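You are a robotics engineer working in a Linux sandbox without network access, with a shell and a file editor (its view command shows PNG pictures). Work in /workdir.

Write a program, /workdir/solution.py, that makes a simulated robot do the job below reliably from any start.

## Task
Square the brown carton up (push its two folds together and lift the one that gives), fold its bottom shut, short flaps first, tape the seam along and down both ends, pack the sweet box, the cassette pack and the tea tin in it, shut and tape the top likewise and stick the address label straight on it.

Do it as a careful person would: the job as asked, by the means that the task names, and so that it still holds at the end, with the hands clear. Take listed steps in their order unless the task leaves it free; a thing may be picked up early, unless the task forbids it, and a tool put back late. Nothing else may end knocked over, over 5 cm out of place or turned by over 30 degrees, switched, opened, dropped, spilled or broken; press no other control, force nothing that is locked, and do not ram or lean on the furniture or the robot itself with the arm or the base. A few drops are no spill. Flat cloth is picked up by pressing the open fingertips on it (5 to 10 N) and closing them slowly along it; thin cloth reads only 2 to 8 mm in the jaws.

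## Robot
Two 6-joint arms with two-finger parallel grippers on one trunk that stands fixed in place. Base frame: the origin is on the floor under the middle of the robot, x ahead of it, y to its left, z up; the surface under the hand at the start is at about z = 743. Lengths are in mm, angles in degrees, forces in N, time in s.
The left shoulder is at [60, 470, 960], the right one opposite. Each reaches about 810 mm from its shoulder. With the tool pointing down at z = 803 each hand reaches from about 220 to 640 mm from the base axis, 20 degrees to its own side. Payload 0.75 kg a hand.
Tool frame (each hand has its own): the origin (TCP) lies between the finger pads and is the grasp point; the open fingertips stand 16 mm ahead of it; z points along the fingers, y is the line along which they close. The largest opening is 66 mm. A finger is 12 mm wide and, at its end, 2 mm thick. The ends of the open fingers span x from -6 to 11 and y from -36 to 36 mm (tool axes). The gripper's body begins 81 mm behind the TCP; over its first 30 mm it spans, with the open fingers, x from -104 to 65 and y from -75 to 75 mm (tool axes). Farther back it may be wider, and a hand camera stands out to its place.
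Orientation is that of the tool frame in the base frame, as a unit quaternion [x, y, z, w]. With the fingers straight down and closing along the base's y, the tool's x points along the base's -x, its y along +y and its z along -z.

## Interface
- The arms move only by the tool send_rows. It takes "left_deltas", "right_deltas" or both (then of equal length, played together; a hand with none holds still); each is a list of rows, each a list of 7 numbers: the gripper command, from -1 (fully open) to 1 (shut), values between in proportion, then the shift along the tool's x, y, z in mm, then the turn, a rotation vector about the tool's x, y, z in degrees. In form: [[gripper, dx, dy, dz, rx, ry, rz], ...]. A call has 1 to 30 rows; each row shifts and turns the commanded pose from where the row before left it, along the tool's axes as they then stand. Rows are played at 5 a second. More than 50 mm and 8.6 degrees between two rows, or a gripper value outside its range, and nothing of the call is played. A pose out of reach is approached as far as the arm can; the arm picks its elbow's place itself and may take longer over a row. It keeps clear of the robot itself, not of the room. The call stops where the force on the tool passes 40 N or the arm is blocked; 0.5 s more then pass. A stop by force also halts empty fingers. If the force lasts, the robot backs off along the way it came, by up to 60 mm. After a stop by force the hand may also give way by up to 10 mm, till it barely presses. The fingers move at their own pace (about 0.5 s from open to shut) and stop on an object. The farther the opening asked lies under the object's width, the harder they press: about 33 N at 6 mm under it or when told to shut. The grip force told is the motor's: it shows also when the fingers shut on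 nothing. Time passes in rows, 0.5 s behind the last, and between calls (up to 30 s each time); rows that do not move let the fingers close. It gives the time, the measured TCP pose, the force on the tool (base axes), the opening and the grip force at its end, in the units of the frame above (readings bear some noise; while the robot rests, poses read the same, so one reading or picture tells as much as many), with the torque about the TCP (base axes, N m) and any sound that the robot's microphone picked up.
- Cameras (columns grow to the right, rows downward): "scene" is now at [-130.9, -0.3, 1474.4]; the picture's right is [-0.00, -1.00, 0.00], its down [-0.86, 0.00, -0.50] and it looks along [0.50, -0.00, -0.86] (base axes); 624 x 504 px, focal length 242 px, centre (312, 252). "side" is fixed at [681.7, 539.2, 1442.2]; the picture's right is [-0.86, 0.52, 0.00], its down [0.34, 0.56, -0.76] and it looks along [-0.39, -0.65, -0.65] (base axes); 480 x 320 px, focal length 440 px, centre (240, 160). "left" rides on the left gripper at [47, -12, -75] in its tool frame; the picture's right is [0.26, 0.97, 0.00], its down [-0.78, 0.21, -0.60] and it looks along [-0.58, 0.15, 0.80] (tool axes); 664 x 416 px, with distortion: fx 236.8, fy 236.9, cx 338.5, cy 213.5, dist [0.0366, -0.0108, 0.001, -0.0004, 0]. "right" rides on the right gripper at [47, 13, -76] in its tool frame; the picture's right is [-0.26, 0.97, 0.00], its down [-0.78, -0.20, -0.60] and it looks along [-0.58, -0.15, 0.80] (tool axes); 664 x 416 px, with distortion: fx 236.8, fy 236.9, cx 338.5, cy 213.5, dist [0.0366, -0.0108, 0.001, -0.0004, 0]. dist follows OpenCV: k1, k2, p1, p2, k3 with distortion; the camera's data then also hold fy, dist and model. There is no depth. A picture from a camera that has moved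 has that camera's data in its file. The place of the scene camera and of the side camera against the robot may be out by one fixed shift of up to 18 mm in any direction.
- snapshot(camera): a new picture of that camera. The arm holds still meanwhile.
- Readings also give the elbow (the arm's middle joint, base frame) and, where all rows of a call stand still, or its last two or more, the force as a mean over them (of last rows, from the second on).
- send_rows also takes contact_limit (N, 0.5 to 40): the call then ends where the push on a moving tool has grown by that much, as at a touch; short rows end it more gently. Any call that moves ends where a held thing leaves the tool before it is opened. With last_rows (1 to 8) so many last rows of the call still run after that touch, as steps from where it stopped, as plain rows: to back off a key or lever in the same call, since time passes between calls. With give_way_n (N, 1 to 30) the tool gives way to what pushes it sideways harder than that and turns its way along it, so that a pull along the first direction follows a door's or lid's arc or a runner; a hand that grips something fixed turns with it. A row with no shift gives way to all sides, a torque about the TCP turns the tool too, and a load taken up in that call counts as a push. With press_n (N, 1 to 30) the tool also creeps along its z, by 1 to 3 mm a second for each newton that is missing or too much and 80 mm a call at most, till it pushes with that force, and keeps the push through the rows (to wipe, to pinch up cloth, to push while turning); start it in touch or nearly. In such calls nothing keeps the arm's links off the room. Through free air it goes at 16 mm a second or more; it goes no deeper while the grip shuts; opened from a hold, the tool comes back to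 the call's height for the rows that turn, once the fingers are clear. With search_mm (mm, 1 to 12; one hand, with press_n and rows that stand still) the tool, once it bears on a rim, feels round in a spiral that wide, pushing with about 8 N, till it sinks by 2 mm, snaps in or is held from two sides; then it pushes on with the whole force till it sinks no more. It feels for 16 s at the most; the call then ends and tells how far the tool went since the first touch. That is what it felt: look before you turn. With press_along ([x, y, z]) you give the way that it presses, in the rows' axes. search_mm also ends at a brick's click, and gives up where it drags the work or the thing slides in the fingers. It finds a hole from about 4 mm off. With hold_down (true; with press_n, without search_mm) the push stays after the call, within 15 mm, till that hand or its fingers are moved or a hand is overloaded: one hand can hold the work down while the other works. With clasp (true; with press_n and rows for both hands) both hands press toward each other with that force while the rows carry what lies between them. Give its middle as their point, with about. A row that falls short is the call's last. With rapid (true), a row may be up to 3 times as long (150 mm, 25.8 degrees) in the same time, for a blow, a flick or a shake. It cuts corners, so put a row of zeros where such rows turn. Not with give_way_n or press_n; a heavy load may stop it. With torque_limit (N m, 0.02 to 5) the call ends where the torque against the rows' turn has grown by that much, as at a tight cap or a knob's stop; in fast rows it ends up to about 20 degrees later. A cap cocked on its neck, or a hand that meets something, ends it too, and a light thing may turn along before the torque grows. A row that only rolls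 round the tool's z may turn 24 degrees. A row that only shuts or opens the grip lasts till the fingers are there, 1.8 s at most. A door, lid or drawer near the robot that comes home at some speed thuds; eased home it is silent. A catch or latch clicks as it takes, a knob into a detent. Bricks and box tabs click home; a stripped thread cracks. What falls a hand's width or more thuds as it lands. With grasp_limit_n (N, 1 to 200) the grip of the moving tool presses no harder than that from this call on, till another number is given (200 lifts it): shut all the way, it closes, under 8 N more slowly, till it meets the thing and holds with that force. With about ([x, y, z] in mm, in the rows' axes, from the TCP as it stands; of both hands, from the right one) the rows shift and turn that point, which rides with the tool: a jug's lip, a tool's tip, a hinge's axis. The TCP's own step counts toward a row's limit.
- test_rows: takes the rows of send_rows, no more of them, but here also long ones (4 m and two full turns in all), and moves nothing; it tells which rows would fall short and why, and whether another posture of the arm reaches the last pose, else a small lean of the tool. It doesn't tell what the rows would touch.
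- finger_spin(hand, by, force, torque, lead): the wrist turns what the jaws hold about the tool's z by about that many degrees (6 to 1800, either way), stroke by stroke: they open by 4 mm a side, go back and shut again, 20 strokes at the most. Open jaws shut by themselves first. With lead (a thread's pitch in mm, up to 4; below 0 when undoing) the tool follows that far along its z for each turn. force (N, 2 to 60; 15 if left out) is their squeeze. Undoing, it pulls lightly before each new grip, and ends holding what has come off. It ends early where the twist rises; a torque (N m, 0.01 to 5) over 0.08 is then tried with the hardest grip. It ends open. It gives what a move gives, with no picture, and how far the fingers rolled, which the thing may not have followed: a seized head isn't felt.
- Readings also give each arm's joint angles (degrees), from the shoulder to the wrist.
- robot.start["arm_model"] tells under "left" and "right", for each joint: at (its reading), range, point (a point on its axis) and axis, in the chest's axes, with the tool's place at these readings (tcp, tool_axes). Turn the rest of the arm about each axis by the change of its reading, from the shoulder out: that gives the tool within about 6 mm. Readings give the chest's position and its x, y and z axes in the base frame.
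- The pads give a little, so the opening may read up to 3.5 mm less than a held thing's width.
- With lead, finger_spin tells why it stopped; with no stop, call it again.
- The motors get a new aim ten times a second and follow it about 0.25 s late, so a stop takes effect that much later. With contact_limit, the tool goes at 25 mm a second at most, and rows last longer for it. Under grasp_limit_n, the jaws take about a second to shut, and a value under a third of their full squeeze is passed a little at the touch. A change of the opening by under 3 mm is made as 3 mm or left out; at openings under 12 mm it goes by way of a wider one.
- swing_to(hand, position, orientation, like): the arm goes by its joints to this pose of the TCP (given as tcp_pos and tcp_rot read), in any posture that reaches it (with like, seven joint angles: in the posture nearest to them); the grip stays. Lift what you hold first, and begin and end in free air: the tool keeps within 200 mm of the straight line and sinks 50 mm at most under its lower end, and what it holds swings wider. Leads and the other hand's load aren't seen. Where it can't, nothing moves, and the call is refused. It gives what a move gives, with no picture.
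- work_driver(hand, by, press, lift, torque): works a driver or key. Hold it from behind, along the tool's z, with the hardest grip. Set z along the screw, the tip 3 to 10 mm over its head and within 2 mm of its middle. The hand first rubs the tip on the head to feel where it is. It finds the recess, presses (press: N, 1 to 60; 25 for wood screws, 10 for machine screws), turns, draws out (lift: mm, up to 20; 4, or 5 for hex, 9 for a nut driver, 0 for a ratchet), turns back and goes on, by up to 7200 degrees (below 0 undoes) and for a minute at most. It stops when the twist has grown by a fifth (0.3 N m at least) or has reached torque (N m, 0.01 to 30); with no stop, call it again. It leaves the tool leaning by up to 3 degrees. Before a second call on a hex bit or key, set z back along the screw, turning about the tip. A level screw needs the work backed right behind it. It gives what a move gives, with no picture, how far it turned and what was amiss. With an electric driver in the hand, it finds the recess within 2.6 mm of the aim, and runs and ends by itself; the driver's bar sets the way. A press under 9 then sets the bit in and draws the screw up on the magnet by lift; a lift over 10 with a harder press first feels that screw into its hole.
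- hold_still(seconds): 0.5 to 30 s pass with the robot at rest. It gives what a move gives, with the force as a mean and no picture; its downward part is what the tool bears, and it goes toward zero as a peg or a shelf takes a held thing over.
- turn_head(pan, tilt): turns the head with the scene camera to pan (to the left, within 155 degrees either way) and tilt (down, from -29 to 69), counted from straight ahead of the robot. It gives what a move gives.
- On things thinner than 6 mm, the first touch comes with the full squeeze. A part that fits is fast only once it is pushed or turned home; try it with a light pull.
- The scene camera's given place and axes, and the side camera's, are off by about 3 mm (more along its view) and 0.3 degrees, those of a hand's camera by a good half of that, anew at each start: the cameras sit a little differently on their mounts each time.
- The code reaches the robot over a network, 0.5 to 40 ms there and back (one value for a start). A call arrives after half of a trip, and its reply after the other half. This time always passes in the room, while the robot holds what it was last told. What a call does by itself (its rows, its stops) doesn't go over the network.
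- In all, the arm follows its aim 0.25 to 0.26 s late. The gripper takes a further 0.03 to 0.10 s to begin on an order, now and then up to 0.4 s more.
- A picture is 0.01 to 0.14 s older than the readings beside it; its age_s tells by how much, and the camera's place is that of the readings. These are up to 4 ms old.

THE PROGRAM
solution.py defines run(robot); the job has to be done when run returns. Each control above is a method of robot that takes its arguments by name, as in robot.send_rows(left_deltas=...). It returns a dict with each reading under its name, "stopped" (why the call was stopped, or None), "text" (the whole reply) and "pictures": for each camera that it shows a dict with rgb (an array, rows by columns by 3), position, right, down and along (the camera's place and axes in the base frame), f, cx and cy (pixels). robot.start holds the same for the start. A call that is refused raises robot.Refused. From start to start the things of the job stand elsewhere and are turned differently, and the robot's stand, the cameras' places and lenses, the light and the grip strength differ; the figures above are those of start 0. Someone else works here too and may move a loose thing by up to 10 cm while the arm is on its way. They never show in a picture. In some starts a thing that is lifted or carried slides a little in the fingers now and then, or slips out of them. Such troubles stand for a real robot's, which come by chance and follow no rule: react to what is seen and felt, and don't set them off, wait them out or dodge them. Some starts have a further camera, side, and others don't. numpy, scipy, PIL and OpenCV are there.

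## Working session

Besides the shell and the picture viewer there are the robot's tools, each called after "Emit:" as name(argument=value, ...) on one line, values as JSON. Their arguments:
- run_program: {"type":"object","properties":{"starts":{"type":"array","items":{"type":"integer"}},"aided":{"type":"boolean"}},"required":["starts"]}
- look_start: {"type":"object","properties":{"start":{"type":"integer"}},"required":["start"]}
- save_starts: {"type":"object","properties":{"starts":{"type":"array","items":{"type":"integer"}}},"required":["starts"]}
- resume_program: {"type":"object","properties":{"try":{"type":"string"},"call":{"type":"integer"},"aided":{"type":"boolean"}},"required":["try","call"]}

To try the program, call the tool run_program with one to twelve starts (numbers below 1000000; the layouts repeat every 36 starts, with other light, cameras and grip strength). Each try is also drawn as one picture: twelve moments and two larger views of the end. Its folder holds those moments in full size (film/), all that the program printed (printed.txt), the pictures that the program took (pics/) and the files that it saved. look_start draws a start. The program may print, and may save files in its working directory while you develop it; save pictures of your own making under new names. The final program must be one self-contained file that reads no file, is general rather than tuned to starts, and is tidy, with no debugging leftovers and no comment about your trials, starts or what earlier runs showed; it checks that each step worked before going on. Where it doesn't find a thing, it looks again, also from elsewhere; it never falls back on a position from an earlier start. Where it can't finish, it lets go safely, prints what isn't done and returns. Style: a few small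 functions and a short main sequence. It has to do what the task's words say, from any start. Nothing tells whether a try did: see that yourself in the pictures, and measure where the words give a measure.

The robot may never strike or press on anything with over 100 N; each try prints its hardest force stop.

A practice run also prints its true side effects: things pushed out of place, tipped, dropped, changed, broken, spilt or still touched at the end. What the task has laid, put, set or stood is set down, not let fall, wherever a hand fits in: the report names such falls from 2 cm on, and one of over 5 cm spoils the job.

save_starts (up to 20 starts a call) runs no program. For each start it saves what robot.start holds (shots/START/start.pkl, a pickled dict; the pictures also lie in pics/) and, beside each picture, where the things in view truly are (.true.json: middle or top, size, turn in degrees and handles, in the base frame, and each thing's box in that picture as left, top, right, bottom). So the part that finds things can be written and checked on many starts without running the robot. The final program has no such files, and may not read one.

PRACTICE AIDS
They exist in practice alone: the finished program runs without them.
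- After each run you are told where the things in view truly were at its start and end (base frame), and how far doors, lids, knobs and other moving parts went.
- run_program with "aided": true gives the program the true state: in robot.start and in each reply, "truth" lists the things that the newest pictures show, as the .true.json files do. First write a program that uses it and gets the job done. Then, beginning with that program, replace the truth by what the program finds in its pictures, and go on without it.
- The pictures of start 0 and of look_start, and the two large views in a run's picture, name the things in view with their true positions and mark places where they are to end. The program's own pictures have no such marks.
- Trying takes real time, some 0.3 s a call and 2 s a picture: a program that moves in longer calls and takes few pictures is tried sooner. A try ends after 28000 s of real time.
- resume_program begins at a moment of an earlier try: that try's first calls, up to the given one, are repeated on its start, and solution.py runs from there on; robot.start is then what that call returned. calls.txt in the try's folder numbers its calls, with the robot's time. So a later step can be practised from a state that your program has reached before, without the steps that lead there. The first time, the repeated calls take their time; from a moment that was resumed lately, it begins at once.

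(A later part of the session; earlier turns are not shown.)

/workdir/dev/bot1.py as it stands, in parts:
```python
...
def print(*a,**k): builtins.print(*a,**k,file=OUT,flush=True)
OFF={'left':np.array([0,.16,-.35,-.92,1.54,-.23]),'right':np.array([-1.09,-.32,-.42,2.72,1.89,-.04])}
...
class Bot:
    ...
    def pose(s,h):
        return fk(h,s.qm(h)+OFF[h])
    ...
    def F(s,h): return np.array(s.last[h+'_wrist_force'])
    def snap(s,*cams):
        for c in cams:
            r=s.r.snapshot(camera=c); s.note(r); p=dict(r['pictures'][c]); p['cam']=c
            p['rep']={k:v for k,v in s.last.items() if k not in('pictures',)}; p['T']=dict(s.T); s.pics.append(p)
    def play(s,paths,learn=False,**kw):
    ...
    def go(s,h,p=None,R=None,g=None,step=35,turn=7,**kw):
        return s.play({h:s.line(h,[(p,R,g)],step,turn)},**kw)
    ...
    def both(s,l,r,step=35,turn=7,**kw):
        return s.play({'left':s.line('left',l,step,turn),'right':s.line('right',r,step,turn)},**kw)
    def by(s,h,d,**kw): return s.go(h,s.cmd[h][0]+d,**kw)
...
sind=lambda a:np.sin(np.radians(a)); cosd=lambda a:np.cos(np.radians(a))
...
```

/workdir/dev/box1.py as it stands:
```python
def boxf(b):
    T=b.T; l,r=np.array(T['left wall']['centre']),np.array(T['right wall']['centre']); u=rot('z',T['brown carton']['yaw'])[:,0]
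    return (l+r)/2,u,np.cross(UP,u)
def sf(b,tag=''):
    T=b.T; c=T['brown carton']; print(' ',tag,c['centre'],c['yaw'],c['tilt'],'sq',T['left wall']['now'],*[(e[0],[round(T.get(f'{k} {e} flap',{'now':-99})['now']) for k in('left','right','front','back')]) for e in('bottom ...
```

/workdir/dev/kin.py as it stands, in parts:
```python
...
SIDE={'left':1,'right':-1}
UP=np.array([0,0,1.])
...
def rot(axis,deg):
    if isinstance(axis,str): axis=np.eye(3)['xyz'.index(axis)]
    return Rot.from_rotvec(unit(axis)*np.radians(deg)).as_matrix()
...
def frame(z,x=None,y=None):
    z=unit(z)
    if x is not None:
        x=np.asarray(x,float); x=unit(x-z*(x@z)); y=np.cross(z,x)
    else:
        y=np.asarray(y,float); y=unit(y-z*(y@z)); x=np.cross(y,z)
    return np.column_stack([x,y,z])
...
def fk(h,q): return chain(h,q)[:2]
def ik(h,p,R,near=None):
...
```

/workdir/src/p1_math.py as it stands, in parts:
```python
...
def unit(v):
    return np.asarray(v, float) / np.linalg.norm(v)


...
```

```bash
cd /workdir; cat dev/e_sq_ok.py; echo ------; cat dev/e_short_ok.py; echo -----; cat dev/e_2.py; for r in 029 035 036; do echo "--- $r"; sed -n '/^def main/,$p' runs/${r}*/solution.py; done
```

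```text
def main(b):
    b.quiet=True
    b.snap('scene'); T=b.T; st(b)
    z=743
    def fr():
        global u,v,w,f
        c=np.array([*T['brown carton']['centre'][:2],z]); C=rot('z',T['brown carton']['yaw'])
        u,v,w=C.T; f=lambda *a:c+C@a
    def tl(p,t,g=1): R=frame(sind(t)*u-cosd(t)*w,x=-v); return p-R@[2,-2,16],R,g
    def tr(p,t,g=-1): R=frame(-sind(t)*u-cosd(t)*w,x=-v); return p-R@[2,-33,12],R,g
    fr(); lt,rt,zl,zr=23,17,1.5,5.5
    b.both([tl(f(-123,0,60),lt),tl(f(-123,0,25),lt)],[tr(f(274,0,60),rt),tr(f(274,0,30),rt)],learn=True)
    b.both([tl(f(-123,0,zl),lt),tl(f(-110,0,zl),lt)],[tr(f(274,0,zr),rt),tr(f(260,0,zr),rt)],step=8)
    for F in(14,18,22,26,30):
        b.push={'left':u*F,'right':-u*F}
        b.both([tl(f(-105,0,zl),lt)]*3,[tr(f(261,0,zr),rt)]*3,step=8)
        b.both([tl(f(-105,0,zl),t) for t in(23,23,20,18,20,23,26,29,26,23)],[tr(f(261,0,zr+14),rt)],step=8); st(b,F)
        if T['left wall']['now']>4: break
    def arc(a,t):
        d=unit([220+150*cosd(a),0,150*sind(a)]); F=np.interp(a,[8,25,50],[22,13,6])*(d[0]*u+d[2]*w)
        b.push={'left':F*[1,1,0],'right':-F}
        b.both([tl(f(-107,0,zl),np.interp(a,[10,95],[23,49]))],[tr(f(112+150*cosd(a),0,150*sind(a)),t)],step=12)
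        print(a,b.F('left'),b.F('right'),end=''); st(b)
    for a,t in[(15,17),(25,16),(45,14),(65,12),(85,10)]: arc(a,t)
    b.snap('side','right')
    b.push['right']=-u*2-w*8
    b.go('right',*tr(f(112+150*cosd(85),0,163),-2),step=4,turn=3); st(b)
    b.push['left']=u*0; b.by('left',-u*100+w*60); st(b)
    b.snap('side','right')
    P=lambda a,h=0:tr(f(112+150*cosd(min(a,120)),0,16+150*sind(a)+h),-5)
    b.via('right',[P(a) for a in np.linspace(90,120,4)],step=10); print(T['left wall']['now'])
    b.push['right']=-w*3; b.via('right',[P(a) for a in np.linspace(120,172,6)],step=12)
    b.r.hold_still(seconds=8)
    print(T['left wall']['now'],b.F('right')); b.snap('side')
    b.push['right']=w*0; b.go('right',*P(118,60),step=10); print('free',T['left wall']['now'])
    b.snap('scene')
------
def main(b):
    b.quiet=True
    b.snap('scene','side'); T=b.T; sf(b); c,u,v=boxf(b)
    def two(L,**k): b.both([tool('left',*a) for a in L],[tool('right',*a) for a in L],**k)
    b.both([(b.cmd['left'][0]+UP*200,)],[(b.cmd['right'][0]+UP*200,)])
    def tool(h,s,z,w=66):
        i=SIDE[h]*u; R=frame(v*sind(25)-UP*cosd(25),x=-v)
        return c-i*(111.7-s+w/2)+UP*(49+z)+v*45-R@[0,0,16],R,1-w/33
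    two([(-30,110),(-30,60)],learn=True); two([(-5,55),(20,42),(35,22),(38,0)],step=10); sf(b,90)
    two([(33,-15),(26,-27)],step=10); sf(b,130); b.snap('side')
    two([(22,-27,50),(18,-27,35),(14,-27,16)]); sf(b,'pinch'); print(b.last['left_width']); b.r.hold_still(seconds=2); sf(b); b.snap('left')
    two([(18,-27,35),(26,-27),(33,-15),(38,0),(38,100)],step=15); sf(b,'free'); b.snap('side')
    c,u,v=boxf(b)
    def tool(h,c,a,gap=0):
        s=SIDE[h]; R=rot('z',a*.6)@frame(s*u,x=-v)
        return c-s*rot('z',a)@u*(113.5+gap)-R@[2,0,16],R,-1
    two([(c+UP*200,0,50),(c,0,20)],learn=True); two([(c,0,0)],step=6)
    b.push={'left':u*8,'right':-u*8}; two([(c,0,0)]*3)
    c2=np.array([385,-45,c[2]])
    for a in(0,32,65):
        d=rot('z',a)@u*8; b.push={'left':d,'right':-d}; two([(c+(c2-c)*a/65+UP*12,a)],step=15)
    two([(c2,65)],step=5); b.push={'left':u*0,'right':u*0}; two([(c2,65)]*3+[(c2,65,20)],step=10); two([(c2+UP*200,65,20)])
    b.snap('side','scene'); sf(b,'free'); c,u,v=boxf(b)
    def tool(h,a,r,t,off=4,up=0):
        i=-SIDE[h]*v; j=i if h=='right' else rot('z',30)@i; R=frame(j*sind(t)-UP*cosd(t),x=-j); d=UP*cosd(a)+i*sind(a); n=UP*sind(a)-i*cosd(a)
        return c-i*76.7+UP*(53+up)+d*r+n*off-R@[0,0,16],R,1
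    two([(0,50,60,60,120),(-25,55,70,20)],learn=True)
    for a,r,t in[(0,55,70),(20,55,60),(45,55,50),(70,55,45),(90,50,45)]: two([(a,r,t)],step=10); sf(b,a)
    b.snap('side'); b.r.hold_still(seconds=2); two([(60,50,45,10),(20,50,50,10)],step=10); sf(b,'free'); b.snap('side')
-----
def main(b):
    b.quiet=True
    b.snap('scene','side'); T=b.T
    c,u,v=boxf(b); IN=gunin(b)
    def at(s,z,beta,y=0):
        k,G=IN; Q=frame(-v,x=-UP*cosd(beta)+u*sind(beta)); R=Q@G.T
        return c+u*s+UP*(54.7+z)-R@(k+G@ROLLER),rot(v,y)@R
    b.go('right',*at(135,-45,-5),step=15,learn=True); rs(b,'')
    for y in(0,4,8,12,16,20,25,30): b.go('right',*at(126,-45,-5,y),step=4,turn=2); rs(b,y); print('     ',np.array(b.last['right_torque'])@v)
    b.snap('side','right')
    b.go('right',*at(126,-15,-5,30),step=4); rs(b,'up'); b.go('right',*at(150,-15,-5),step=10); rs(b,'off')
--- 029
def main(b):
    b.quiet=True
    b.snap('scene'); T=b.T; st(b)
    C=rot('z',T['brown carton']['yaw']); u,v,w=C.T; c=np.array([*T['brown carton']['centre'][:2],743+78.5])
    def tool(h,c,a,gap=0,pitch=0,g=-1):
        s=SIDE[h]; R=rot(u,-a)@frame(s*u,x=-w)@rot('y',pitch)
        return c-s*u*(113.5+gap)-R@[2,0,16],R,g
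    def two(L,**k): b.both([tool('left',*a) for a in L],[tool('right',*a) for a in L],**k)
    two([(c+w*150,0,50,25),(c,0,20,25)],learn=True); two([(c,0,0,25)],step=6)
    b.push={'left':u*8,'right':-u*8}; two([(c,0,0,25)]*3); st(b,'clasp'); print(b.F('left'),b.F('right'))
    two([(c+w*60,0,0,15),(c+w*95,30,0,5),(c+w*95,60,0,0),(c+w*75,90,0,0)],step=20); b.snap('side','scene'); st(b,'air')
    two([(c+w*49,90,0,0)],step=6); st(b,'down')
    b.push={'left':u*0,'right':-u*0}; two([(c+w*49,90,0,0)]*3+[(c+w*49,90,40,0)],step=10); b.snap('side','scene','left','right'); st(b,'free')
--- 035
def main(b):
    b.quiet=True
    b.snap('scene','side'); T=b.T; sf(b); c,u,v=boxf(b)
    def two(L,**k): b.both([tool('left',*a) for a in L],[tool('right',*a) for a in L],**k)
    def tool(h,a,r,t,off=4,up=0):
        i=-SIDE[h]*v; j=i if h=='right' else rot('z',50)@i; R=frame(j*sind(t)-UP*cosd(t),x=-j); d=UP*cosd(a)+i*sind(a); n=UP*sind(a)-i*cosd(a)
        return c-i*76.7+UP*(53+up)+d*r+n*off-R@[0,0,16],R,1
    two([(0,50,60,30,100),(0,55,60,25)],learn=True); b.quiet=False; two([(0,55,60,15)]); b.quiet=True
    for a,r,t in[(20,55,60),(45,55,50),(70,55,45),(90,50,45)]: two([(a,r,t)],step=10); sf(b,a)
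    b.snap('side'); b.r.hold_still(seconds=2); two([(60,50,45,10),(20,50,50,10),(20,50,50,10,60)],step=10); sf(b,'free'); b.snap('side')
    c,u,v=boxf(b); RL=frame(u*sind(40)-UP*cosd(40),x=-u); pl=c-u*70+UP*55-RL@[2,0,16]
    t=T['red tape gun']; G=rot('z',t['yaw']); H=frame([1,0,-1],x=[-1,0,-1]); p=np.array([*t['centre'][:2],743])+G@[-66,-17.5,26]; R=G@H
    b.both([(pl+UP*90,RL,-1),(pl+UP*65,)],[(p+UP*220,R,-1),(p+UP*50,)],learn=True); b.go('right',p,step=12); b.go('right',g=1); b.snap('scene'); gs(b)
    b.by('right',UP*250); gs(b)
    b.go('left',pl+UP*25,step=8); sf(b); b.go('left',pl,step=8); sf(b); b.push['left']=-UP*12; b.go('left'); sf(b); b.snap('side','left')
--- 036
def main(b):
    b.quiet=True
    b.snap('scene','side'); T=b.T
    c,u,v=boxf(b); RL=frame(u*sind(40)-UP*cosd(40),x=-u); pl=c-u*70+UP*55-RL@[2,0,16]
    G=rot('z',27); H=frame([1,0,-1],x=[-1,0,-1]); p=np.array([490,-345,743])+G@[-66,-17.5,26]; R=G@H
    b.both([(pl+UP*100,RL,-1),(pl+UP*75,)],[(p+UP*220,R,-1),(p+UP*50,)],learn=True); b.go('right',p,step=12); b.go('right',g=1); b.snap('scene','right')
    b.by('right',UP*250); b.snap('scene'); gs(b)
    b.go('left',pl+UP*25,step=8); sf(b); b.go('left',pl,step=8); sf(b); b.push['left']=-UP*12; b.go('left'); b.snap('side','left'); sf(b)
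    c,u,v=boxf(b)
    def at(s,z,beta):
        k,G=IN; Q=frame(-v,x=-UP*cosd(beta)+u*sind(beta)); R=Q@G.T
        return c+u*s+UP*(54.7+z)-R@(k+G@ROLLER),R
    def rs(tag):
        b.snap('scene'); t=T['red tape gun']; p,R=b.pose('right'); c,u,v=boxf(b); k,G=gunin(b); d=R.T@(np.array(t['centre'])-t['handles'][0]); y=np.degrees(np.arcsin(d[1]/94.6))-10.7
        r=np.array(t['centre'])+R@G@rot('z',y)@ROLLER-c; print(tag,'roller',np.array([r@u,r@v,r[2]-54.7]).round(),'yield',round(y),'tilt',t['tilt'],b.F('right').round(),b.last['right_width'],c,[l for l in b.last['text'].split('\n') if 'sound' in l or 'heard' in l])
    IN=gunin(b); b.via('right',[at(170,80,-10),at(150,-50,-45)],learn=True); b.snap('scene'); IN=gunin(b); b.go('right',*at(136,-50,-45),learn=True); rs('near')
    b.go('right',*at(116,-50,-45),step=4); rs('wall'); b.snap('side')
    b.go('right',*at(118,-25,-45),step=5); rs('up'); b.go('right',*at(118,0,-45),step=5); rs('up'); b.snap('side')
    b.via('right',[at(118,8,-20),at(105,10,10)],step=5); rs('top'); b.push['right']=-UP*6; b.go('right',*at(40,12,10),step=8); rs('on'); b.snap('side','left'); sf(b)
    print([k for k in T if 'tape' in k])
```

View /workdir/start0/pics/000_side.png

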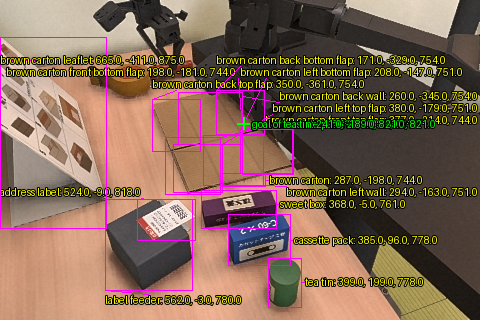

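View /workdir/start0/pics/000_scene.png

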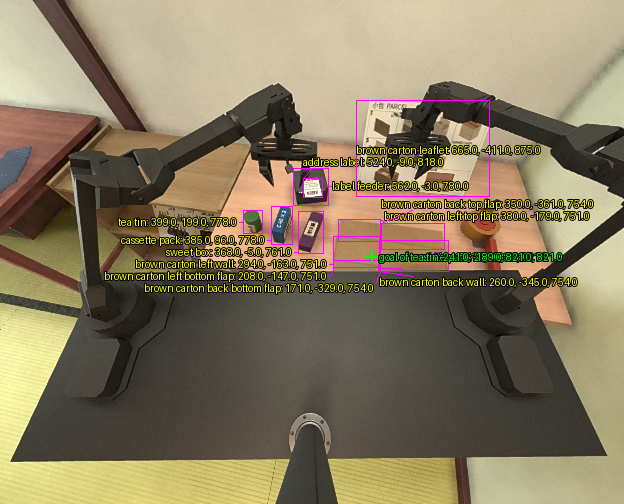

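```bash
cd /workdir; ls runs | tail -20; python3 - <<'E'
import json,glob
d=json.load(open(glob.glob('shots/11/pics/*scene*.true.json')[0]))
for t in (d if isinstance(d,list) else d.get('things',d)): print(t)
E
```

```text
021_start11
022_start11
023_start11
024_start11
025_start11
026_start11
027_start11
028_start11
029_start11
030_start11
031_start11
032_start11
033_start11
034_start11
035_start11
036_start11
037_start11
038_start11
039_start11
040_start11
{'name': 'brown carton', 'centre': [380.0, 9.0, 745.0], 'size': [220.0, 106.0, 4.0], 'yaw': -91.0, 'tilt': 0, 'foot_top_z': [743.0, 746.0]}
{'name': 'sweet box', 'centre': [442.0, 231.0, 761.0], 'size': [150.0, 44.0, 36.0], 'yaw': -141.0, 'tilt': 0, 'foot_top_z': [743.0, 779.0], 'box': [264, 251, 293, 289]}
{'name': 'brown carton inside', 'top': [333.0, 9.0, 821.0], 'size': [208.0, 138.0], 'yaw': -91.0}
{'name': 'cassette pack', 'centre': [306.0, 297.0, 778.0], 'size': [110.0, 36.0, 70.0], 'yaw': -71.0, 'tilt': 0, 'foot_top_z': [743.0, 813.0], 'box': [228, 283, 267, 309]}
{'name': 'tea tin', 'centre': [585.0, 190.0, 778.0], 'size': [54.0, 54.0, 70.0], 'yaw': 13.0, 'tilt': 0, 'foot_top_z': [743.0, 813.0], 'box': [289, 228, 304, 250]}
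{'name': 'address label', 'centre': [552.0, 307.0, 818.0], 'size': [60.0, 90.0, 0.0], 'yaw': -89.0, 'tilt': 0, 'foot_top_z': [817.0, 819.0], 'box': [253, 226, 274, 244]}
{'name': 'brown carton front bottom flap', 'centre': [289.0, 10.0, 745.0], 'handles': [[260.0, 46.0, 745.0]], 'moves': 'turns', 'axis': [0.01, 1.0, 0.0], 'pivot': [327.0, 9.0, 745.0], 'now': 0.0, 'shut_open': [90.0, 0.0], 'box': [300, 308, 369, 334]}
{'name': 'label feeder', 'centre': [590.0, 308.0, 780.0], 'size': [120.0, 118.0, 75.0], 'yaw': -89.0, 'tilt': 0, 'foot_top_z': [743.0, 818.0], 'box': [248, 217, 286, 252]}
{'name': 'brown carton left bottom flap', 'centre': [293.0, 45.0, 751.0], 'handles': [[263.0, 21.0, 752.0]], 'moves': 'turns', 'axis': [-0.01, -1.0, 0.03], 'pivot': [331.0, 44.0, 751.0], 'now': 0.0, 'shut_open': [90.0, 0.0], 'box': [300, 301, 348, 328]}
{'name': 'brown carton back bottom flap', 'centre': [287.0, -140.0, 754.0], 'handles': [[257.0, -175.0, 754.0]], 'moves': 'turns', 'axis': [-0.01, -1.0, 0.0], 'pivot': [325.0, -141.0, 754.0], 'now': 0.0, 'shut_open': [90.0, 0.0], 'box': [348, 307, 422, 340]}
{'name': 'brown carton left wall', 'centre': [381.0, 44.0, 751.0], 'moves': 'turns', 'axis': [-1.0, 0.01, 0.0], 'pivot': [380.0, -31.0, 752.0], 'now': 2.0, 'shut_open': [90.0, 0.0], 'box': [303, 277, 351, 306]}
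{'name': 'brown carton back wall', 'centre': [378.0, -141.0, 754.0], 'moves': 'turns', 'axis': [-1.0, 0.01, 0.0], 'pivot': [377.0, -251.0, 752.0], 'now': 178.0, 'shut_open': [90.0, 0.0], 'box': [349, 281, 420, 318]}
{'name': 'brown carton left top flap', 'centre': [468.0, 43.0, 751.0], 'handles': [[498.0, 42.0, 751.0]], 'moves': 'turns', 'axis': [0.01, 1.0, -0.03], 'pivot': [430.0, 43.0, 751.0], 'now': 0.0, 'shut_open': [90.0, 0.0], 'box': [310, 261, 351, 281]}
{'name': 'brown carton front top flap', 'centre': [472.0, 8.0, 745.0], 'handles': [[501.0, 7.0, 745.0]], 'moves': 'turns', 'axis': [-0.01, -1.0, 0.0], 'pivot': [433.0, 8.0, 745.0], 'now': 0.0, 'shut_open': [90.0, 0.0]}
{'name': 'brown carton back top flap', 'centre': [470.0, -142.0, 754.0], 'handles': [[499.0, -143.0, 754.0]], 'moves': 'turns', 'axis': [0.01, 1.0, 0.0], 'pivot': [431.0, -142.0, 754.0], 'now': 0.0, 'shut_open': [90.0, 0.0], 'box': [352, 264, 415, 289]}
```

```bash
cd /workdir
cat > dev/e_2.py <<'E'
def jgo(b,h,p,R,g=None,**k):
    q0=b.q[h]+OFF[h]; q1=ik(h,p,R); print('jgo',h,q0.round(),q1.round()); n=int(np.abs(q1-q0).max()/6)+1
    return b.play({h:[(*fk(h,q0+(q1-q0)*i/n),b.g[h] if g is None else g) for i in range(1,n+1)]},**k)
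def main(b):
    b.quiet=True
    b.snap('scene','side'); T=b.T; sf(b)
    c,u,v=boxf(b)
    def two(L,**k): b.both([tool('left',*a) for a in L],[tool('right',*a) for a in L],**k)
    def tool(h,c,a,gap=0):
        s=SIDE[h]; R=rot('z',a*.6-25)@frame(s*u,x=-v)
        return c-s*rot('z',a)@u*(113.5+gap)-R@[2,0,16],R,-1
    b.both([(b.cmd['left'][0]+UP*60,)],[(b.cmd['right'][0]+UP*60,)])
    for h in SIDE: jgo(b,h,*tool(h,c+UP*180,0,50))
    two([(c,0,20)],learn=True); two([(c,0,0)],step=6)
    b.push={'left':u*8,'right':-u*8}; two([(c,0,0)]*3)
    c2=np.array([375,-75,c[2]])
    for a in(0,12):
        d=rot('z',a)@u*8; b.push={'left':d,'right':-d}; two([(c+(c2-c)*a/12+UP*12,a)],step=15)
    two([(c2,12)],step=5); b.push={'left':u*0,'right':u*0}; two([(c2,12)]*3+[(c2,12,20)],step=10); two([(c2+UP*200,12,20)])
    b.snap('side','scene'); sf(b,'free'); c,u,v=boxf(b)
    RL=frame(u*sind(40)-UP*cosd(40),x=-u); pl=c-u*70+UP*55-RL@[2,0,16]
    G=rot('z',27); H=frame([cosd(50),0,-sind(50)],x=[1,0,1]); p=np.array([490,-345,743])+G@[-66,-17.5,24]; R=G@H
    jgo(b,'right',p+UP*260,R,-1); jgo(b,'left',pl+UP*120,RL,-1)
    b.both([(pl+UP*75,)],[(p+UP*50,)],learn=True); b.go('right',p,step=12); b.go('right',g=1); b.snap('scene','right'); gs(b)
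    b.by('right',UP*300); b.snap('scene','right'); gs(b)
    b.go('left',pl+UP*25,step=8); sf(b); b.go('left',pl,step=8); sf(b); b.push['left']=-UP*12; b.go('left'); sf(b)
    c,u,v=boxf(b); IN=gunin(b)
    def at(s,z,beta,y=0):
        k,G=IN; Q=frame(-v,x=-UP*cosd(beta)+u*sind(beta)); R=Q@G.T
        return c+u*s+UP*(54.7+z)-R@(k+G@ROLLER),rot(v,y)@R
    jgo(b,'right',*at(190,30,0)); b.go('right',*at(145,-50,0),learn=True); rs(b,'near'); gs(b); b.snap('side','right')
E
cat > dev/gun1.py <<'E'
ROLLER=np.array([141,-51,0.]); FLIP=-1
def gunin(b):
    t=b.T['red tape gun']; p,R=b.pose('right'); c=R.T@(t['centre']-p); h=R.T@(t['handles'][0]-p)
    d=(c-h)*[1,0,1]; x=unit(d); y=np.array([0,FLIP*1.,0]); return c,np.column_stack([x,y,np.cross(x,y)])
def gs(b,tag=''):
    t=b.T['red tape gun']; p,R=b.pose('right'); c,G=gunin(b)
    print('  gun',tag,'grip',(-G.T@c).round(),'pitch',np.degrees(np.arctan2(-FLIP*G[0,0],G[2,0])).round(1),'tilt',t.get('tilt'),'roller',(p+R@(c+G@ROLLER)).round(),'F',b.F('right').round(),b.last['right_width'])
def rs(b,tag,snap=True):
    T=b.T
    if snap: b.snap('scene')
    t=T['red tape gun']; p,R=b.pose('right'); c,u,v=boxf(b); k,G=gunin(b); d=R.T@(np.array(t['centre'])-t['handles'][0]); y=np.degrees(np.arcsin(FLIP*d[1]/94.6))-10.7
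    Q=R@G@rot('z',y); r=np.array(t['centre'])+Q@ROLLER-c; print(tag,'roller',np.array([r@u,r@v,r[2]-54.7]).round(),'yield',round(y),'beta',round(np.degrees(np.arctan2(Q[:,0]@u,-Q[2,0]))),'tilt',t['tilt'],b.F('right').round(),b.last['right_width'],'box',c.round(),T['brown carton']['yaw'],[round(T[k+' bottom flap']['now']) for k in('front','back')])
E
./mk dev/box1.py dev/gun1.py dev/e_2.py; python3 -c "
import pickle
d=pickle.load(open('shots/11/start.pkl','rb'))
for h in d['arm_model']: print(h,[(j['range']) for j in d['arm_model'][h]['joints']] if 'joints' in d['arm_model'][h] else d['arm_model'][h])"
```

```text
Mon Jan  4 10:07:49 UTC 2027
left {'at': [13.14, -2.7, 0.0, 103.76, 0.08, 79.62, 13.03], 'range': [[-175.0, 175.0], [-104.0, 70.0], [0.0, 0.0], [2.0, 178.0], [-175.0, 175.0], [-105.0, 126.0], [-175.0, 175.0]], 'point': [[60.0, 470.0, -48.1], [60.0, 470.0, 0.0], [60.0, 470.0, 0.0], [104.2, 459.7, 302.5], [295.3, 415.1, 264.1], [390.9, 392.8, 244.9], [389.6, 392.9, 140.1]], 'axis': [[0.0, 0.0, -1.0], [0.2273, 0.9738, 0.0], [0.0, 0.0, 0.0], [0.2273, 0.9738, 0.0], [-0.9557, 0.2231, 0.192], [0.2271, 0.9739, -0.0013], [0.012, -0.0014, 0.9999]], 'slides': [False, False, False, False, False, False, False], 'tcp': [388.6, 393.0, 45.1], 'tool_axes': [[-0.9999, 0.0008, 0.0112], [0.0008, 1.0, 0.0014], [-0.0112, 0.0014, -0.9999]]}
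right {'at': [62.61, 31.82, 0.0, 44.96, -0.06, 104.02, 62.52], 'range': [[-175.0, 175.0], [-104.0, 70.0], [0.0, 0.0], [2.0, 178.0], [-175.0, 175.0], [-105.0, 126.0], [-175.0, 175.0]], 'point': [[60.0, -470.0, -48.0], [60.0, -470.0, 0.0], [60.0, -470.0, 0.0], [156.0, -284.6, 223.5], [245.6, -111.8, 269.3], [290.4, -25.3, 292.2], [289.8, -26.7, 187.5]], 'axis': [[0.0, 0.0, 1.0], [-0.8879, 0.46, 0.0], [0.0, 0.0, 0.0], [-0.8879, 0.46, 0.0], [0.4478, 0.8644, 0.2288], [-0.8878, 0.4602, -0.001], [-0.0055, -0.0127, -0.9999]], 'slides': [False, False, False, False, False, False, False], 'tcp': [289.4, -27.9, 92.5], 'tool_axes': [[-1.0, -0.0006, 0.0047], [-0.0007, 0.9999, -0.0127], [-0.0047, -0.0127, -0.9999]]}
```

Emit:
resume_program(try="035_start11", call=82, aided=true)

```text
start 11: the program ran to its end; ended at 174 s after 33 calls; force stops 0; side effects: none; picture: runs/041_start11/film.png
truly, at the start (base frame, mm): brown carton middle [380.0, 9.0, 745.0], turned -91.0 degrees; sweet box middle [442.0, 231.0, 761.0], turned -141.0 degrees; brown carton inside top [333.0, 9.0, 821.0], turned -91.0 degrees; cassette pack middle [306.0, 297.0, 778.0], turned -71.0 degrees; tea tin middle [585.0, 190.0, 778.0], turned 13.0 degrees; address label middle [552.0, 307.0, 818.0], turned -89.0 degrees; brown carton front bottom flap middle [289.0, 10.0, 745.0], turned to 0.0 degrees (shut 90.0, open 0.0); label feeder middle [590.0, 308.0, 780.0], turned -89.0 degrees; brown carton left bottom flap middle [293.0, 45.0, 751.0], turned to 0.0 degrees (shut 90.0, open 0.0); brown carton back bottom flap middle [287.0, -140.0, 754.0], turned to 0.0 degrees (shut 90.0, open 0.0); brown carton left wall middle [381.0, 44.0, 751.0], turned to 2.0 degrees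 (shut 90.0, open 0.0); brown carton back wall middle [378.0, -141.0, 754.0], turned to 178.0 degrees (shut 90.0, open 0.0); brown carton left top flap middle [468.0, 43.0, 751.0], turned to 0.0 degrees (shut 90.0, open 0.0); brown carton front top flap middle [472.0, 8.0, 745.0], turned to 0.0 degrees (shut 90.0, open 0.0); brown carton back top flap middle [470.0, -142.0, 754.0], turned to 0.0 degrees (shut 90.0, open 0.0)
truly, at the end (base frame, mm): brown carton middle [330.0, -122.0, 872.0], turned -38.0 degrees; sweet box middle [440.0, 418.0, 761.0], turned -180.0 degrees; cassette pack middle [304.0, 401.0, 778.0], turned -90.0 degrees; tea tin middle [585.0, 190.0, 778.0], turned 13.0 degrees; address label middle [552.0, 307.0, 818.0], turned -89.0 degrees; brown carton left bottom flap middle [322.0, -20.0, 922.0], turned to 89.4 degrees (shut 90.0, open 0.0); brown carton front bottom flap middle [346.0, -101.0, 952.0], turned to 44.5 degrees (shut 90.0, open 0.0); brown carton back bottom flap middle [415.0, -26.0, 954.0], turned to 41.7 degrees (shut 90.0, open 0.0); brown carton left wall middle [293.0, 5.0, 872.0], turned to 87.4 degrees (shut 90.0, open 0.0); brown carton right bottom flap middle [439.0, -109.0, 921.0], turned to 89.5 degrees (shut 90.0, open 0.0); brown carton back wall middle [431.0, -6.0, 872.0], turned to 92.6 degrees (shut 90.0, open 0.0); brown carton left top flap middle [293.0, 5.0, 784.0], turned to -0.0 degrees (shut 90.0, open 0.0); brown carton right wall middle [468.0, -134.0, 872.0], turned to 87.4 degrees (shut 90.0, open 0.0); brown carton front top flap middle [330.0, -122.0, 781.0], turned to 1.3 degrees (shut 90.0, open 0.0); brown carton back top flap middle [431.0, -6.0, 781.0], turned to -0.2 degrees (shut 90.0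, open 0.0)
truly, parts that move: brown carton front bottom flap turns from 90 (shut) to 0 (open) degrees: 0 at the start, 0 to 44.5 on the way, 44.5 at the end; brown carton left bottom flap turns from 90 (shut) to 0 (open) degrees: 0 at the start, 0 to 89.4 on the way, 89.4 at the end; brown carton back bottom flap turns from 90 (shut) to 0 (open) degrees: 0 at the start, 0 to 41.8 on the way, 41.7 at the end; brown carton left wall turns from 90 (shut) to 0 (open) degrees: 2 at the start, 2 to 88.8 on the way, 87.4 at the end; brown carton back wall turns from 90 (shut) to 0 (open) degrees: 178 at the start, 91.2 to 178 on the way, 92.6 at the end; brown carton left top flap turns from 90 (shut) to 0 (open) degrees: 0 at the start, 0 to 0 on the way, -0 at the end; brown carton front top flap turns from 90 (shut) to 0 (open) degrees: 0 at the start, 0 to 1.9 on the way, 1.3 at the end; brown carton back top flap turns from 90 (shut) to 0 (open) degrees: 0 at the start, -0.3 to 0 on the way, -0.2 at the end
```

```bash
cd /workdir; SKIP='scene\|/000_' ./last 3 0.7
```

```text
runs/041_start11
 [320.0, -90.0, 872.0] -46.0 90 sq 88.8 (b, [89, 90, 44, 42]) (t, [0, -99, 2, 0]) [ 0. -1. -3.] [ 0. 1. -3.]
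jgo left [ 40. 20. 69. 39. 59. -55.] [ 54. -8. 143. 157. 48. -74.]
jgo right [ 61. -10. 106. -25. 36. 30.] [ 13. 38. 72. 88. 96. -21.]
 ! left hand out of reach, approached as far as the arm can: row 3 (row 3: joint 4 at its end (1 is at the shoulder); short by 7.0 mm and 1.0 d
 free [330.0, -122.0, 872.0] -38.0 90 sq 87.4 (b, [89, 90, 44, 42]) (t, [0, 0, 2, 0]) [ 0. 0. -4.] [ 0. 0. -3.]
jgo right [ 14. 42. 61. 87. 102. -14.] [ 5. -15. 122. 23. 38. 144.]
jgo left [ 68. 1. 128. -173. 39. -95.] [ 69. 15. 79. -24. 53. 40.]
 ! left hand out of reach, approached as far as the arm can: row 2 (row 2: joint 4 at its end (1 is at the shoulder); short by 7.0 mm and 6.0 d
 ! left hand out of reach, approached as far as the arm can: row 3 (row 3: joint 4 at its end (1 is at the shoulder); short by 1.0 mm and 3.0 d
 ! left hand out of reach, approached as far as the arm can: row 1 (row 1: joint 4 at its end (1 is at the shoulder); short by 20.0 mm and 0.0 
 gun grip [-282. 24. 42.] pitch 96.5 tilt 0 roller [ 638. -319. 774.] F [ 0. -0. 3.] 0.0
 gun grip [ 14. 30. 384.] pitch 27.0 tilt 0 roller [ 631. -293. 769.] F [-5. 1. -2.] 0.0
 ! left hand out of reach, approached as far as the arm can: row 1 (row 1: joint 4 at its end (1 is at the shoulder); short by 20.0 mm and 6.0 
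 [330.0, -122.0, 872.0] -38.0 90 sq 87.4 (b, [89, 90, 44, 42]) (t, [0, 0, 1, 0]) [-3. 3. -1.] [-4. 0. -2.]
 [330.0, -122.0, 872.0] -38.0 90 sq 87.4 (b, [89, 90, 44, 42]) (t, [0, 0, 1, 0]) [ 2. -3. -1.] [-4. 1. -1.]
 [330.0, -122.0, 872.0] -38.0 90 sq 87.4 (b, [89, 90, 44, 42]) (t, [0, 0, 1, 0]) [ 1. -2. -2.] [-4. 2. -2.]
jgo right [ 5. -17. 116. 20. 46. 148.] [-29. -15. 106. 26. 85. -83.]
r 173.7 [ 509. -457. 1262.] e [0. 0. 0.] F [-4. 5. -3.] w 0.0 stopped in row 7 (right hand): the arm was blocked (forearm on something outside); the commanded pose is now the measured one
(1392, 582)
```

View /workdir/v/a.png

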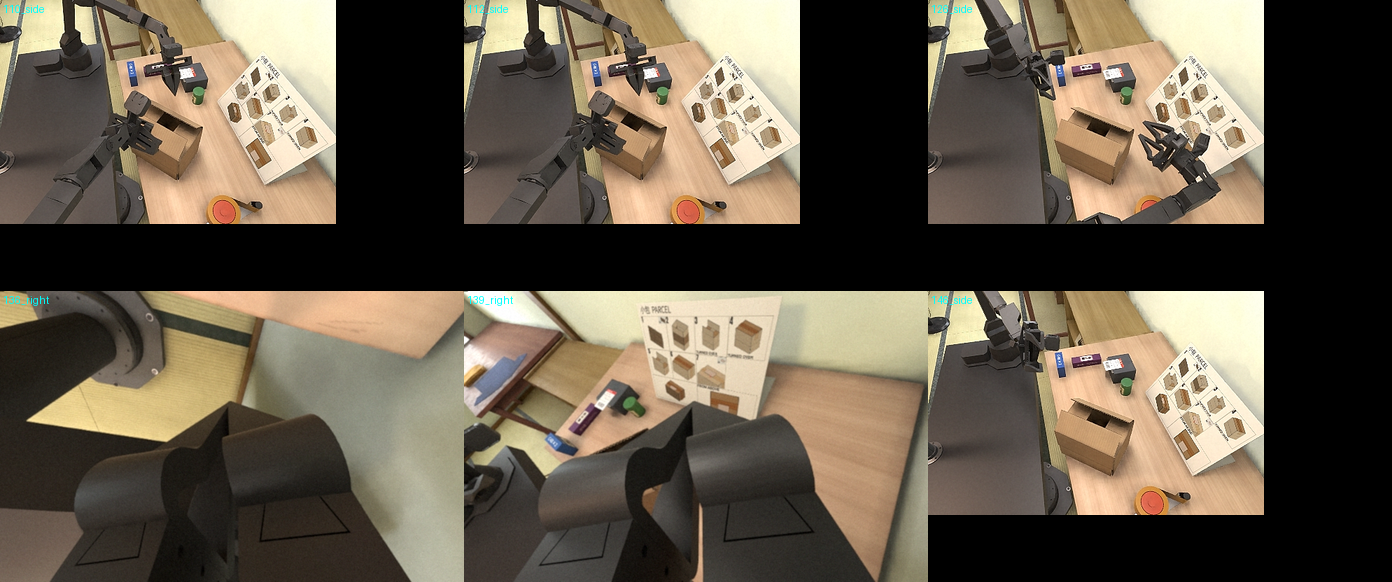

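```bash
cd /workdir; python3 - <<'E'
import pickle,numpy as np
d=pickle.load(open('runs/041_start11/log.pkl','rb'))
for l in d['log'][9:20]:
    r=l['rep']; print(r['t'],l['hands'],'qc',l['qc']['right'].round(),np.round(r['right_joint angles']),'| L',l['qc']['left'].round(),np.round(r['left_joint angles']))
for k in (14,):print(d['log'][k]['rep']['text'][:900])
E
```

```text
143.8 ['left', 'right'] qc [ 14.  64.  63.  79.  98. -36.] [ 15.  63.   0.  64.  80.  98. -36.] | L [  69.   37.  131. -174.   76.  -91.] [ 62.  36.   0. 133. 176.  78. -90.]
145.8 ['left', 'right'] qc [ 14.  42.  61.  84. 100. -14.] [ 14.  44.   0.  61.  85. 100. -14.] | L [  69.    1.  129. -171.   38.  -95.] [ 63.  -2.   0. 132. 175.  39. -86.]
152.0 ['right'] qc [  5. -16. 123.  20.  35. 143.] [  5. -15.   0. 122.  23.  36. 141.] | L [  69.    1.  129. -171.   38.  -95.] [ 63.  -2.   0. 132. 175.  39. -86.]
154.3 ['left'] qc [  5. -16. 123.  20.  35. 143.] [  4. -15.   0. 122.  23.  36. 141.] | L [ 70.  18.  79. -23.  53.  40.] [ 61.  -2.   0. 131. 175.  44. -68.]
155.1 ['left', 'right'] qc [  5.  15. 140. 123.  16.  34.] [  4. -13.   0. 126.  26.  31. 137.] | L [ 70.  19.  87. -26.  45.  45.] [ 62.  -1.   0. 130. 175.  44. -68.]
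157.6 ['right'] qc [  6.  48. 150. 219.  11. -68.] [  7.  -5.   0. 153.  -8.  36. 161.] | L [ 70.  19.  87. -26.  45.  45.] [ 62.  -1.   0. 130. 175.  44. -68.]
158.8 ['right'] qc [  6.  48. 150. 219.  11. -68.] [  7.  -5.   0. 154.  -9.  36. 161.] | L [ 70.  19.  87. -26.  45.  45.] [ 62.  -1.   0. 130. 175.  44. -68.]
162.4 ['right'] qc [  6.   4. 126.  94.  31.  66.] [  5. -10.   0. 105.  51.  41. 119.] | L [ 70.  19.  87. -26.  45.  45.] [ 62.  -1.   0. 130. 175.  44. -68.]
163.2 ['left'] qc [  6.   4. 126.  94.  31.  66.] [  5. -10.   0. 105.  51.  41. 119.] | L [  75.   35.   57. -192.   38.  142.] [ 61.  -1.   0. 130. 175.  42. -68.]
164.6 ['left'] qc [  6.   4. 126.  94.  31.  66.] [  5. -10.   0. 105.  51.  41. 119.] | L [  75.   37.   59. -195.   34.  146.] [ 62.  -4.   0. 130. 175.  44. -66.]
165.3 ['left'] qc [  6.   4. 126.  94.  31.  66.] [  5. -10.   0. 105.  51.  41. 119.] | L [  75.   40.   60. -195.   35.  146.] [ 64.  -9.   0. 130. 176.  42. -66.]
t: 157.6
left_tcp_pos: [278.6, 35.5, 1084.5]
left_tcp_rot: [0.25, -0.634, 0.731, -0.041]
left_wrist_force: [-1.9, 4.0, 0.0]
left_torque: [-0.13, -0.01, 0.01]
left_width: 65.9
left_grip_force: 0.1
left_joint angles: [61.9, -0.8, 0.0, 130.2, 175.2, 43.6, -68.1]
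left_elbow: [85.9, 420.9, 1261.0]
right_tcp_pos: [237.5, -464.9, 811.5]
right_tcp_rot: [0.957, 0.286, -0.04, 0.036]
right_wrist_force: [0.1, 0.1, 3.2]
right_torque: [0.01, 0.14, -0.04]
right_width: 65.7
right_grip_force: 0.1
right_joint angles: [7.2, -5.4, 0.0, 153.3, -8.3, 36.2, 160.7]
right_elbow: [91.1, -465.9, 1264.2]
right joints allow a turn about the tool's z of: [0.0, -290.0]
chest position: [-0.0, 0.1, 960.0]
chest axes: [[1.0, 0.0, 0.0], [0.0, 1.0, 0.0], [0.0, 0.0, 1.0]]
head pan, tilt: [8.8, 47.2]
stops so far: 1, the hardest at 48 N
```

```bash
cd /workdir
cat dev/top.py; python3 - <<'E'
import pickle,numpy as np
for i in range(36):
    d=pickle.load(open(f'/workdir/shots/{i}/start.pkl','rb')); P=d['pictures']
    print(i,np.round(P['side']['position']).astype(int) if 'side' in P else '-',np.round(d['left_tcp_pos']).astype(int),np.round(d['right_tcp_pos']).astype(int),end=' | ' if i%2==0 else '\n')
E
```

```text
import json,glob,pickle,cv2,numpy as np
def proj(c,P):
    d=P-c['position']; x=d@c['right']/(d@c['along']); y=d@c['down']/(d@c['along'])
    return np.stack([c['cx']+c['f']*x,c['cy']+c['f']*y],-1)
ims=[]
for s in range(36):
    T={}
    for f in glob.glob(f'shots/{s}/pics/*.true.json'):
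        for t in json.load(open(f))['things']: T[t['name']]=t
    d=pickle.load(open(f'shots/{s}/start.pkl','rb')); c=d['pictures']['scene']
    z=T['sweet box']['foot_top_z'][0]
    X,Y=np.meshgrid(np.arange(1000,50,-5.),np.arange(600,-1000,-5.),indexing='ij')
    uv=proj(c,np.stack([X,Y,X*0+z],-1)).astype(np.float32)
    im=cv2.remap(c['rgb'],uv[...,0],uv[...,1],cv2.INTER_LINEAR)
    for y in(470,-470): cv2.circle(im,(int((600-y)/5),int((1000-60)/5)),int(600/5),(0,255,0),1)
    cv2.putText(im,str(s),(3,14),0,.5,(0,0,255),2)
    ims.append(im); print(s,c['position'],c['f'],d['head pan, tilt'],end=' | ')
W=np.vstack([np.hstack(ims[i*6:i*6+6]) for i in range(6)])
cv2.imwrite('v/a.png',W[...,::-1])
0 [ 682  539 1442] [ 350   54 1016] [ 396 -262  996] | 1 [ -17 -694 1437] [ 276   90 1084] [ 265 -118 1068]
2 [ 197  956 1542] [ 321  151 1033] [ 330 -129 1020] | 3 [ -54  434 1903] [352  34 966] [ 328 -261 1088]
4 [  68 -804 1491] [353  28 972] [ 393 -291 1028] | 5 [ 575  584 1540] [ 312  168 1050] [ 337 -108  998]
6 [ 254  613 1361] [328 134 993] [ 332 -124 1043] | 7 [ 680  572 1510] [ 376  185 1013] [ 390 -148  966]
8 [ 693  552 1412] [ 345   77 1036] [ 351 -228 1075] | 9 [ 734  319 1471] [289 -18 973] [ 352 -353 1041]
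10 [ 838 -813 1367] [ 342   93 1004] [ 324 -142 1032] | 11 [ 308 -462 1609] [ 389  393 1005] [ 290  -28 1053]
12 [  93 -614 1637] [ 344   82 1027] [ 363 -208 1025] | 13 [ 294  890 1564] [ 345   79 1016] [ 411 -297 1002]
14 [ 630 -702 1526] [353  24 984] [ 337 -289 1029] | 15 [  73  264 1648] [ 290    8 1042] [ 367 -386  983]
16 [  78 -623 1608] [ 326  139 1005] [ 266 -117 1086] | 17 [ 131 -710 1517] [393 143 965] [ 376 -181  996]
18 [-144  450 1498] [ 363  208 1016] [ 329 -130 1021] | 19 [  33  460 1542] [430 346 994] [347 -68 969]
20 [ 869  462 1487] [ 324  142 1049] [ 334 -118 1004] | 21 [ 656  545 1451] [ 349   63 1023] [ 368 -280 1090]
22 [-155 1322 2119] [ 353  685 1002] [ 359 -215 1035] | 23 [ 520  663 1394] [331 124 989] [ 332 -124 1030]
24 [ 416 -627 1580] [ 365  205 1044] [ 336 -111  998] | 25 [ 693  659 1547] [ 379  361 1061] [346 -70 997]
26 [1001 1016 1719] [ 389  625 1027] [ 313 -278 1081] | 27 [ 269 -827 1514] [ 282   68 1049] [ 411 -252 1019]
28 [  55 -630 1529] [ 271  105 1076] [ 266 -116 1079] | 29 [ 765  435 1454] [ 343   90 1033] [ 359 -215 1020]
30 [-191  278 1440] [379 176 996] [ 320 -152 1068] | 31 [  72  525 1792] [396 604 967] [ 332 -332 1007]
32 [ 792  475 1537] [382 169 976] [ 389 -151  975] | 33 [ 857 -568 1500] [ 387  238 1000] [ 337 -108  990]
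34 [  40 -763 1458] [ 341   96 1037] [ 354 -222 1077] | 35 [-116  232 1563] [349  57 970] [ 368 -291 1081]
```

```bash
cd /workdir; timeout 100 python3 dev/top.py >/dev/null
```

```text
(no output)
```

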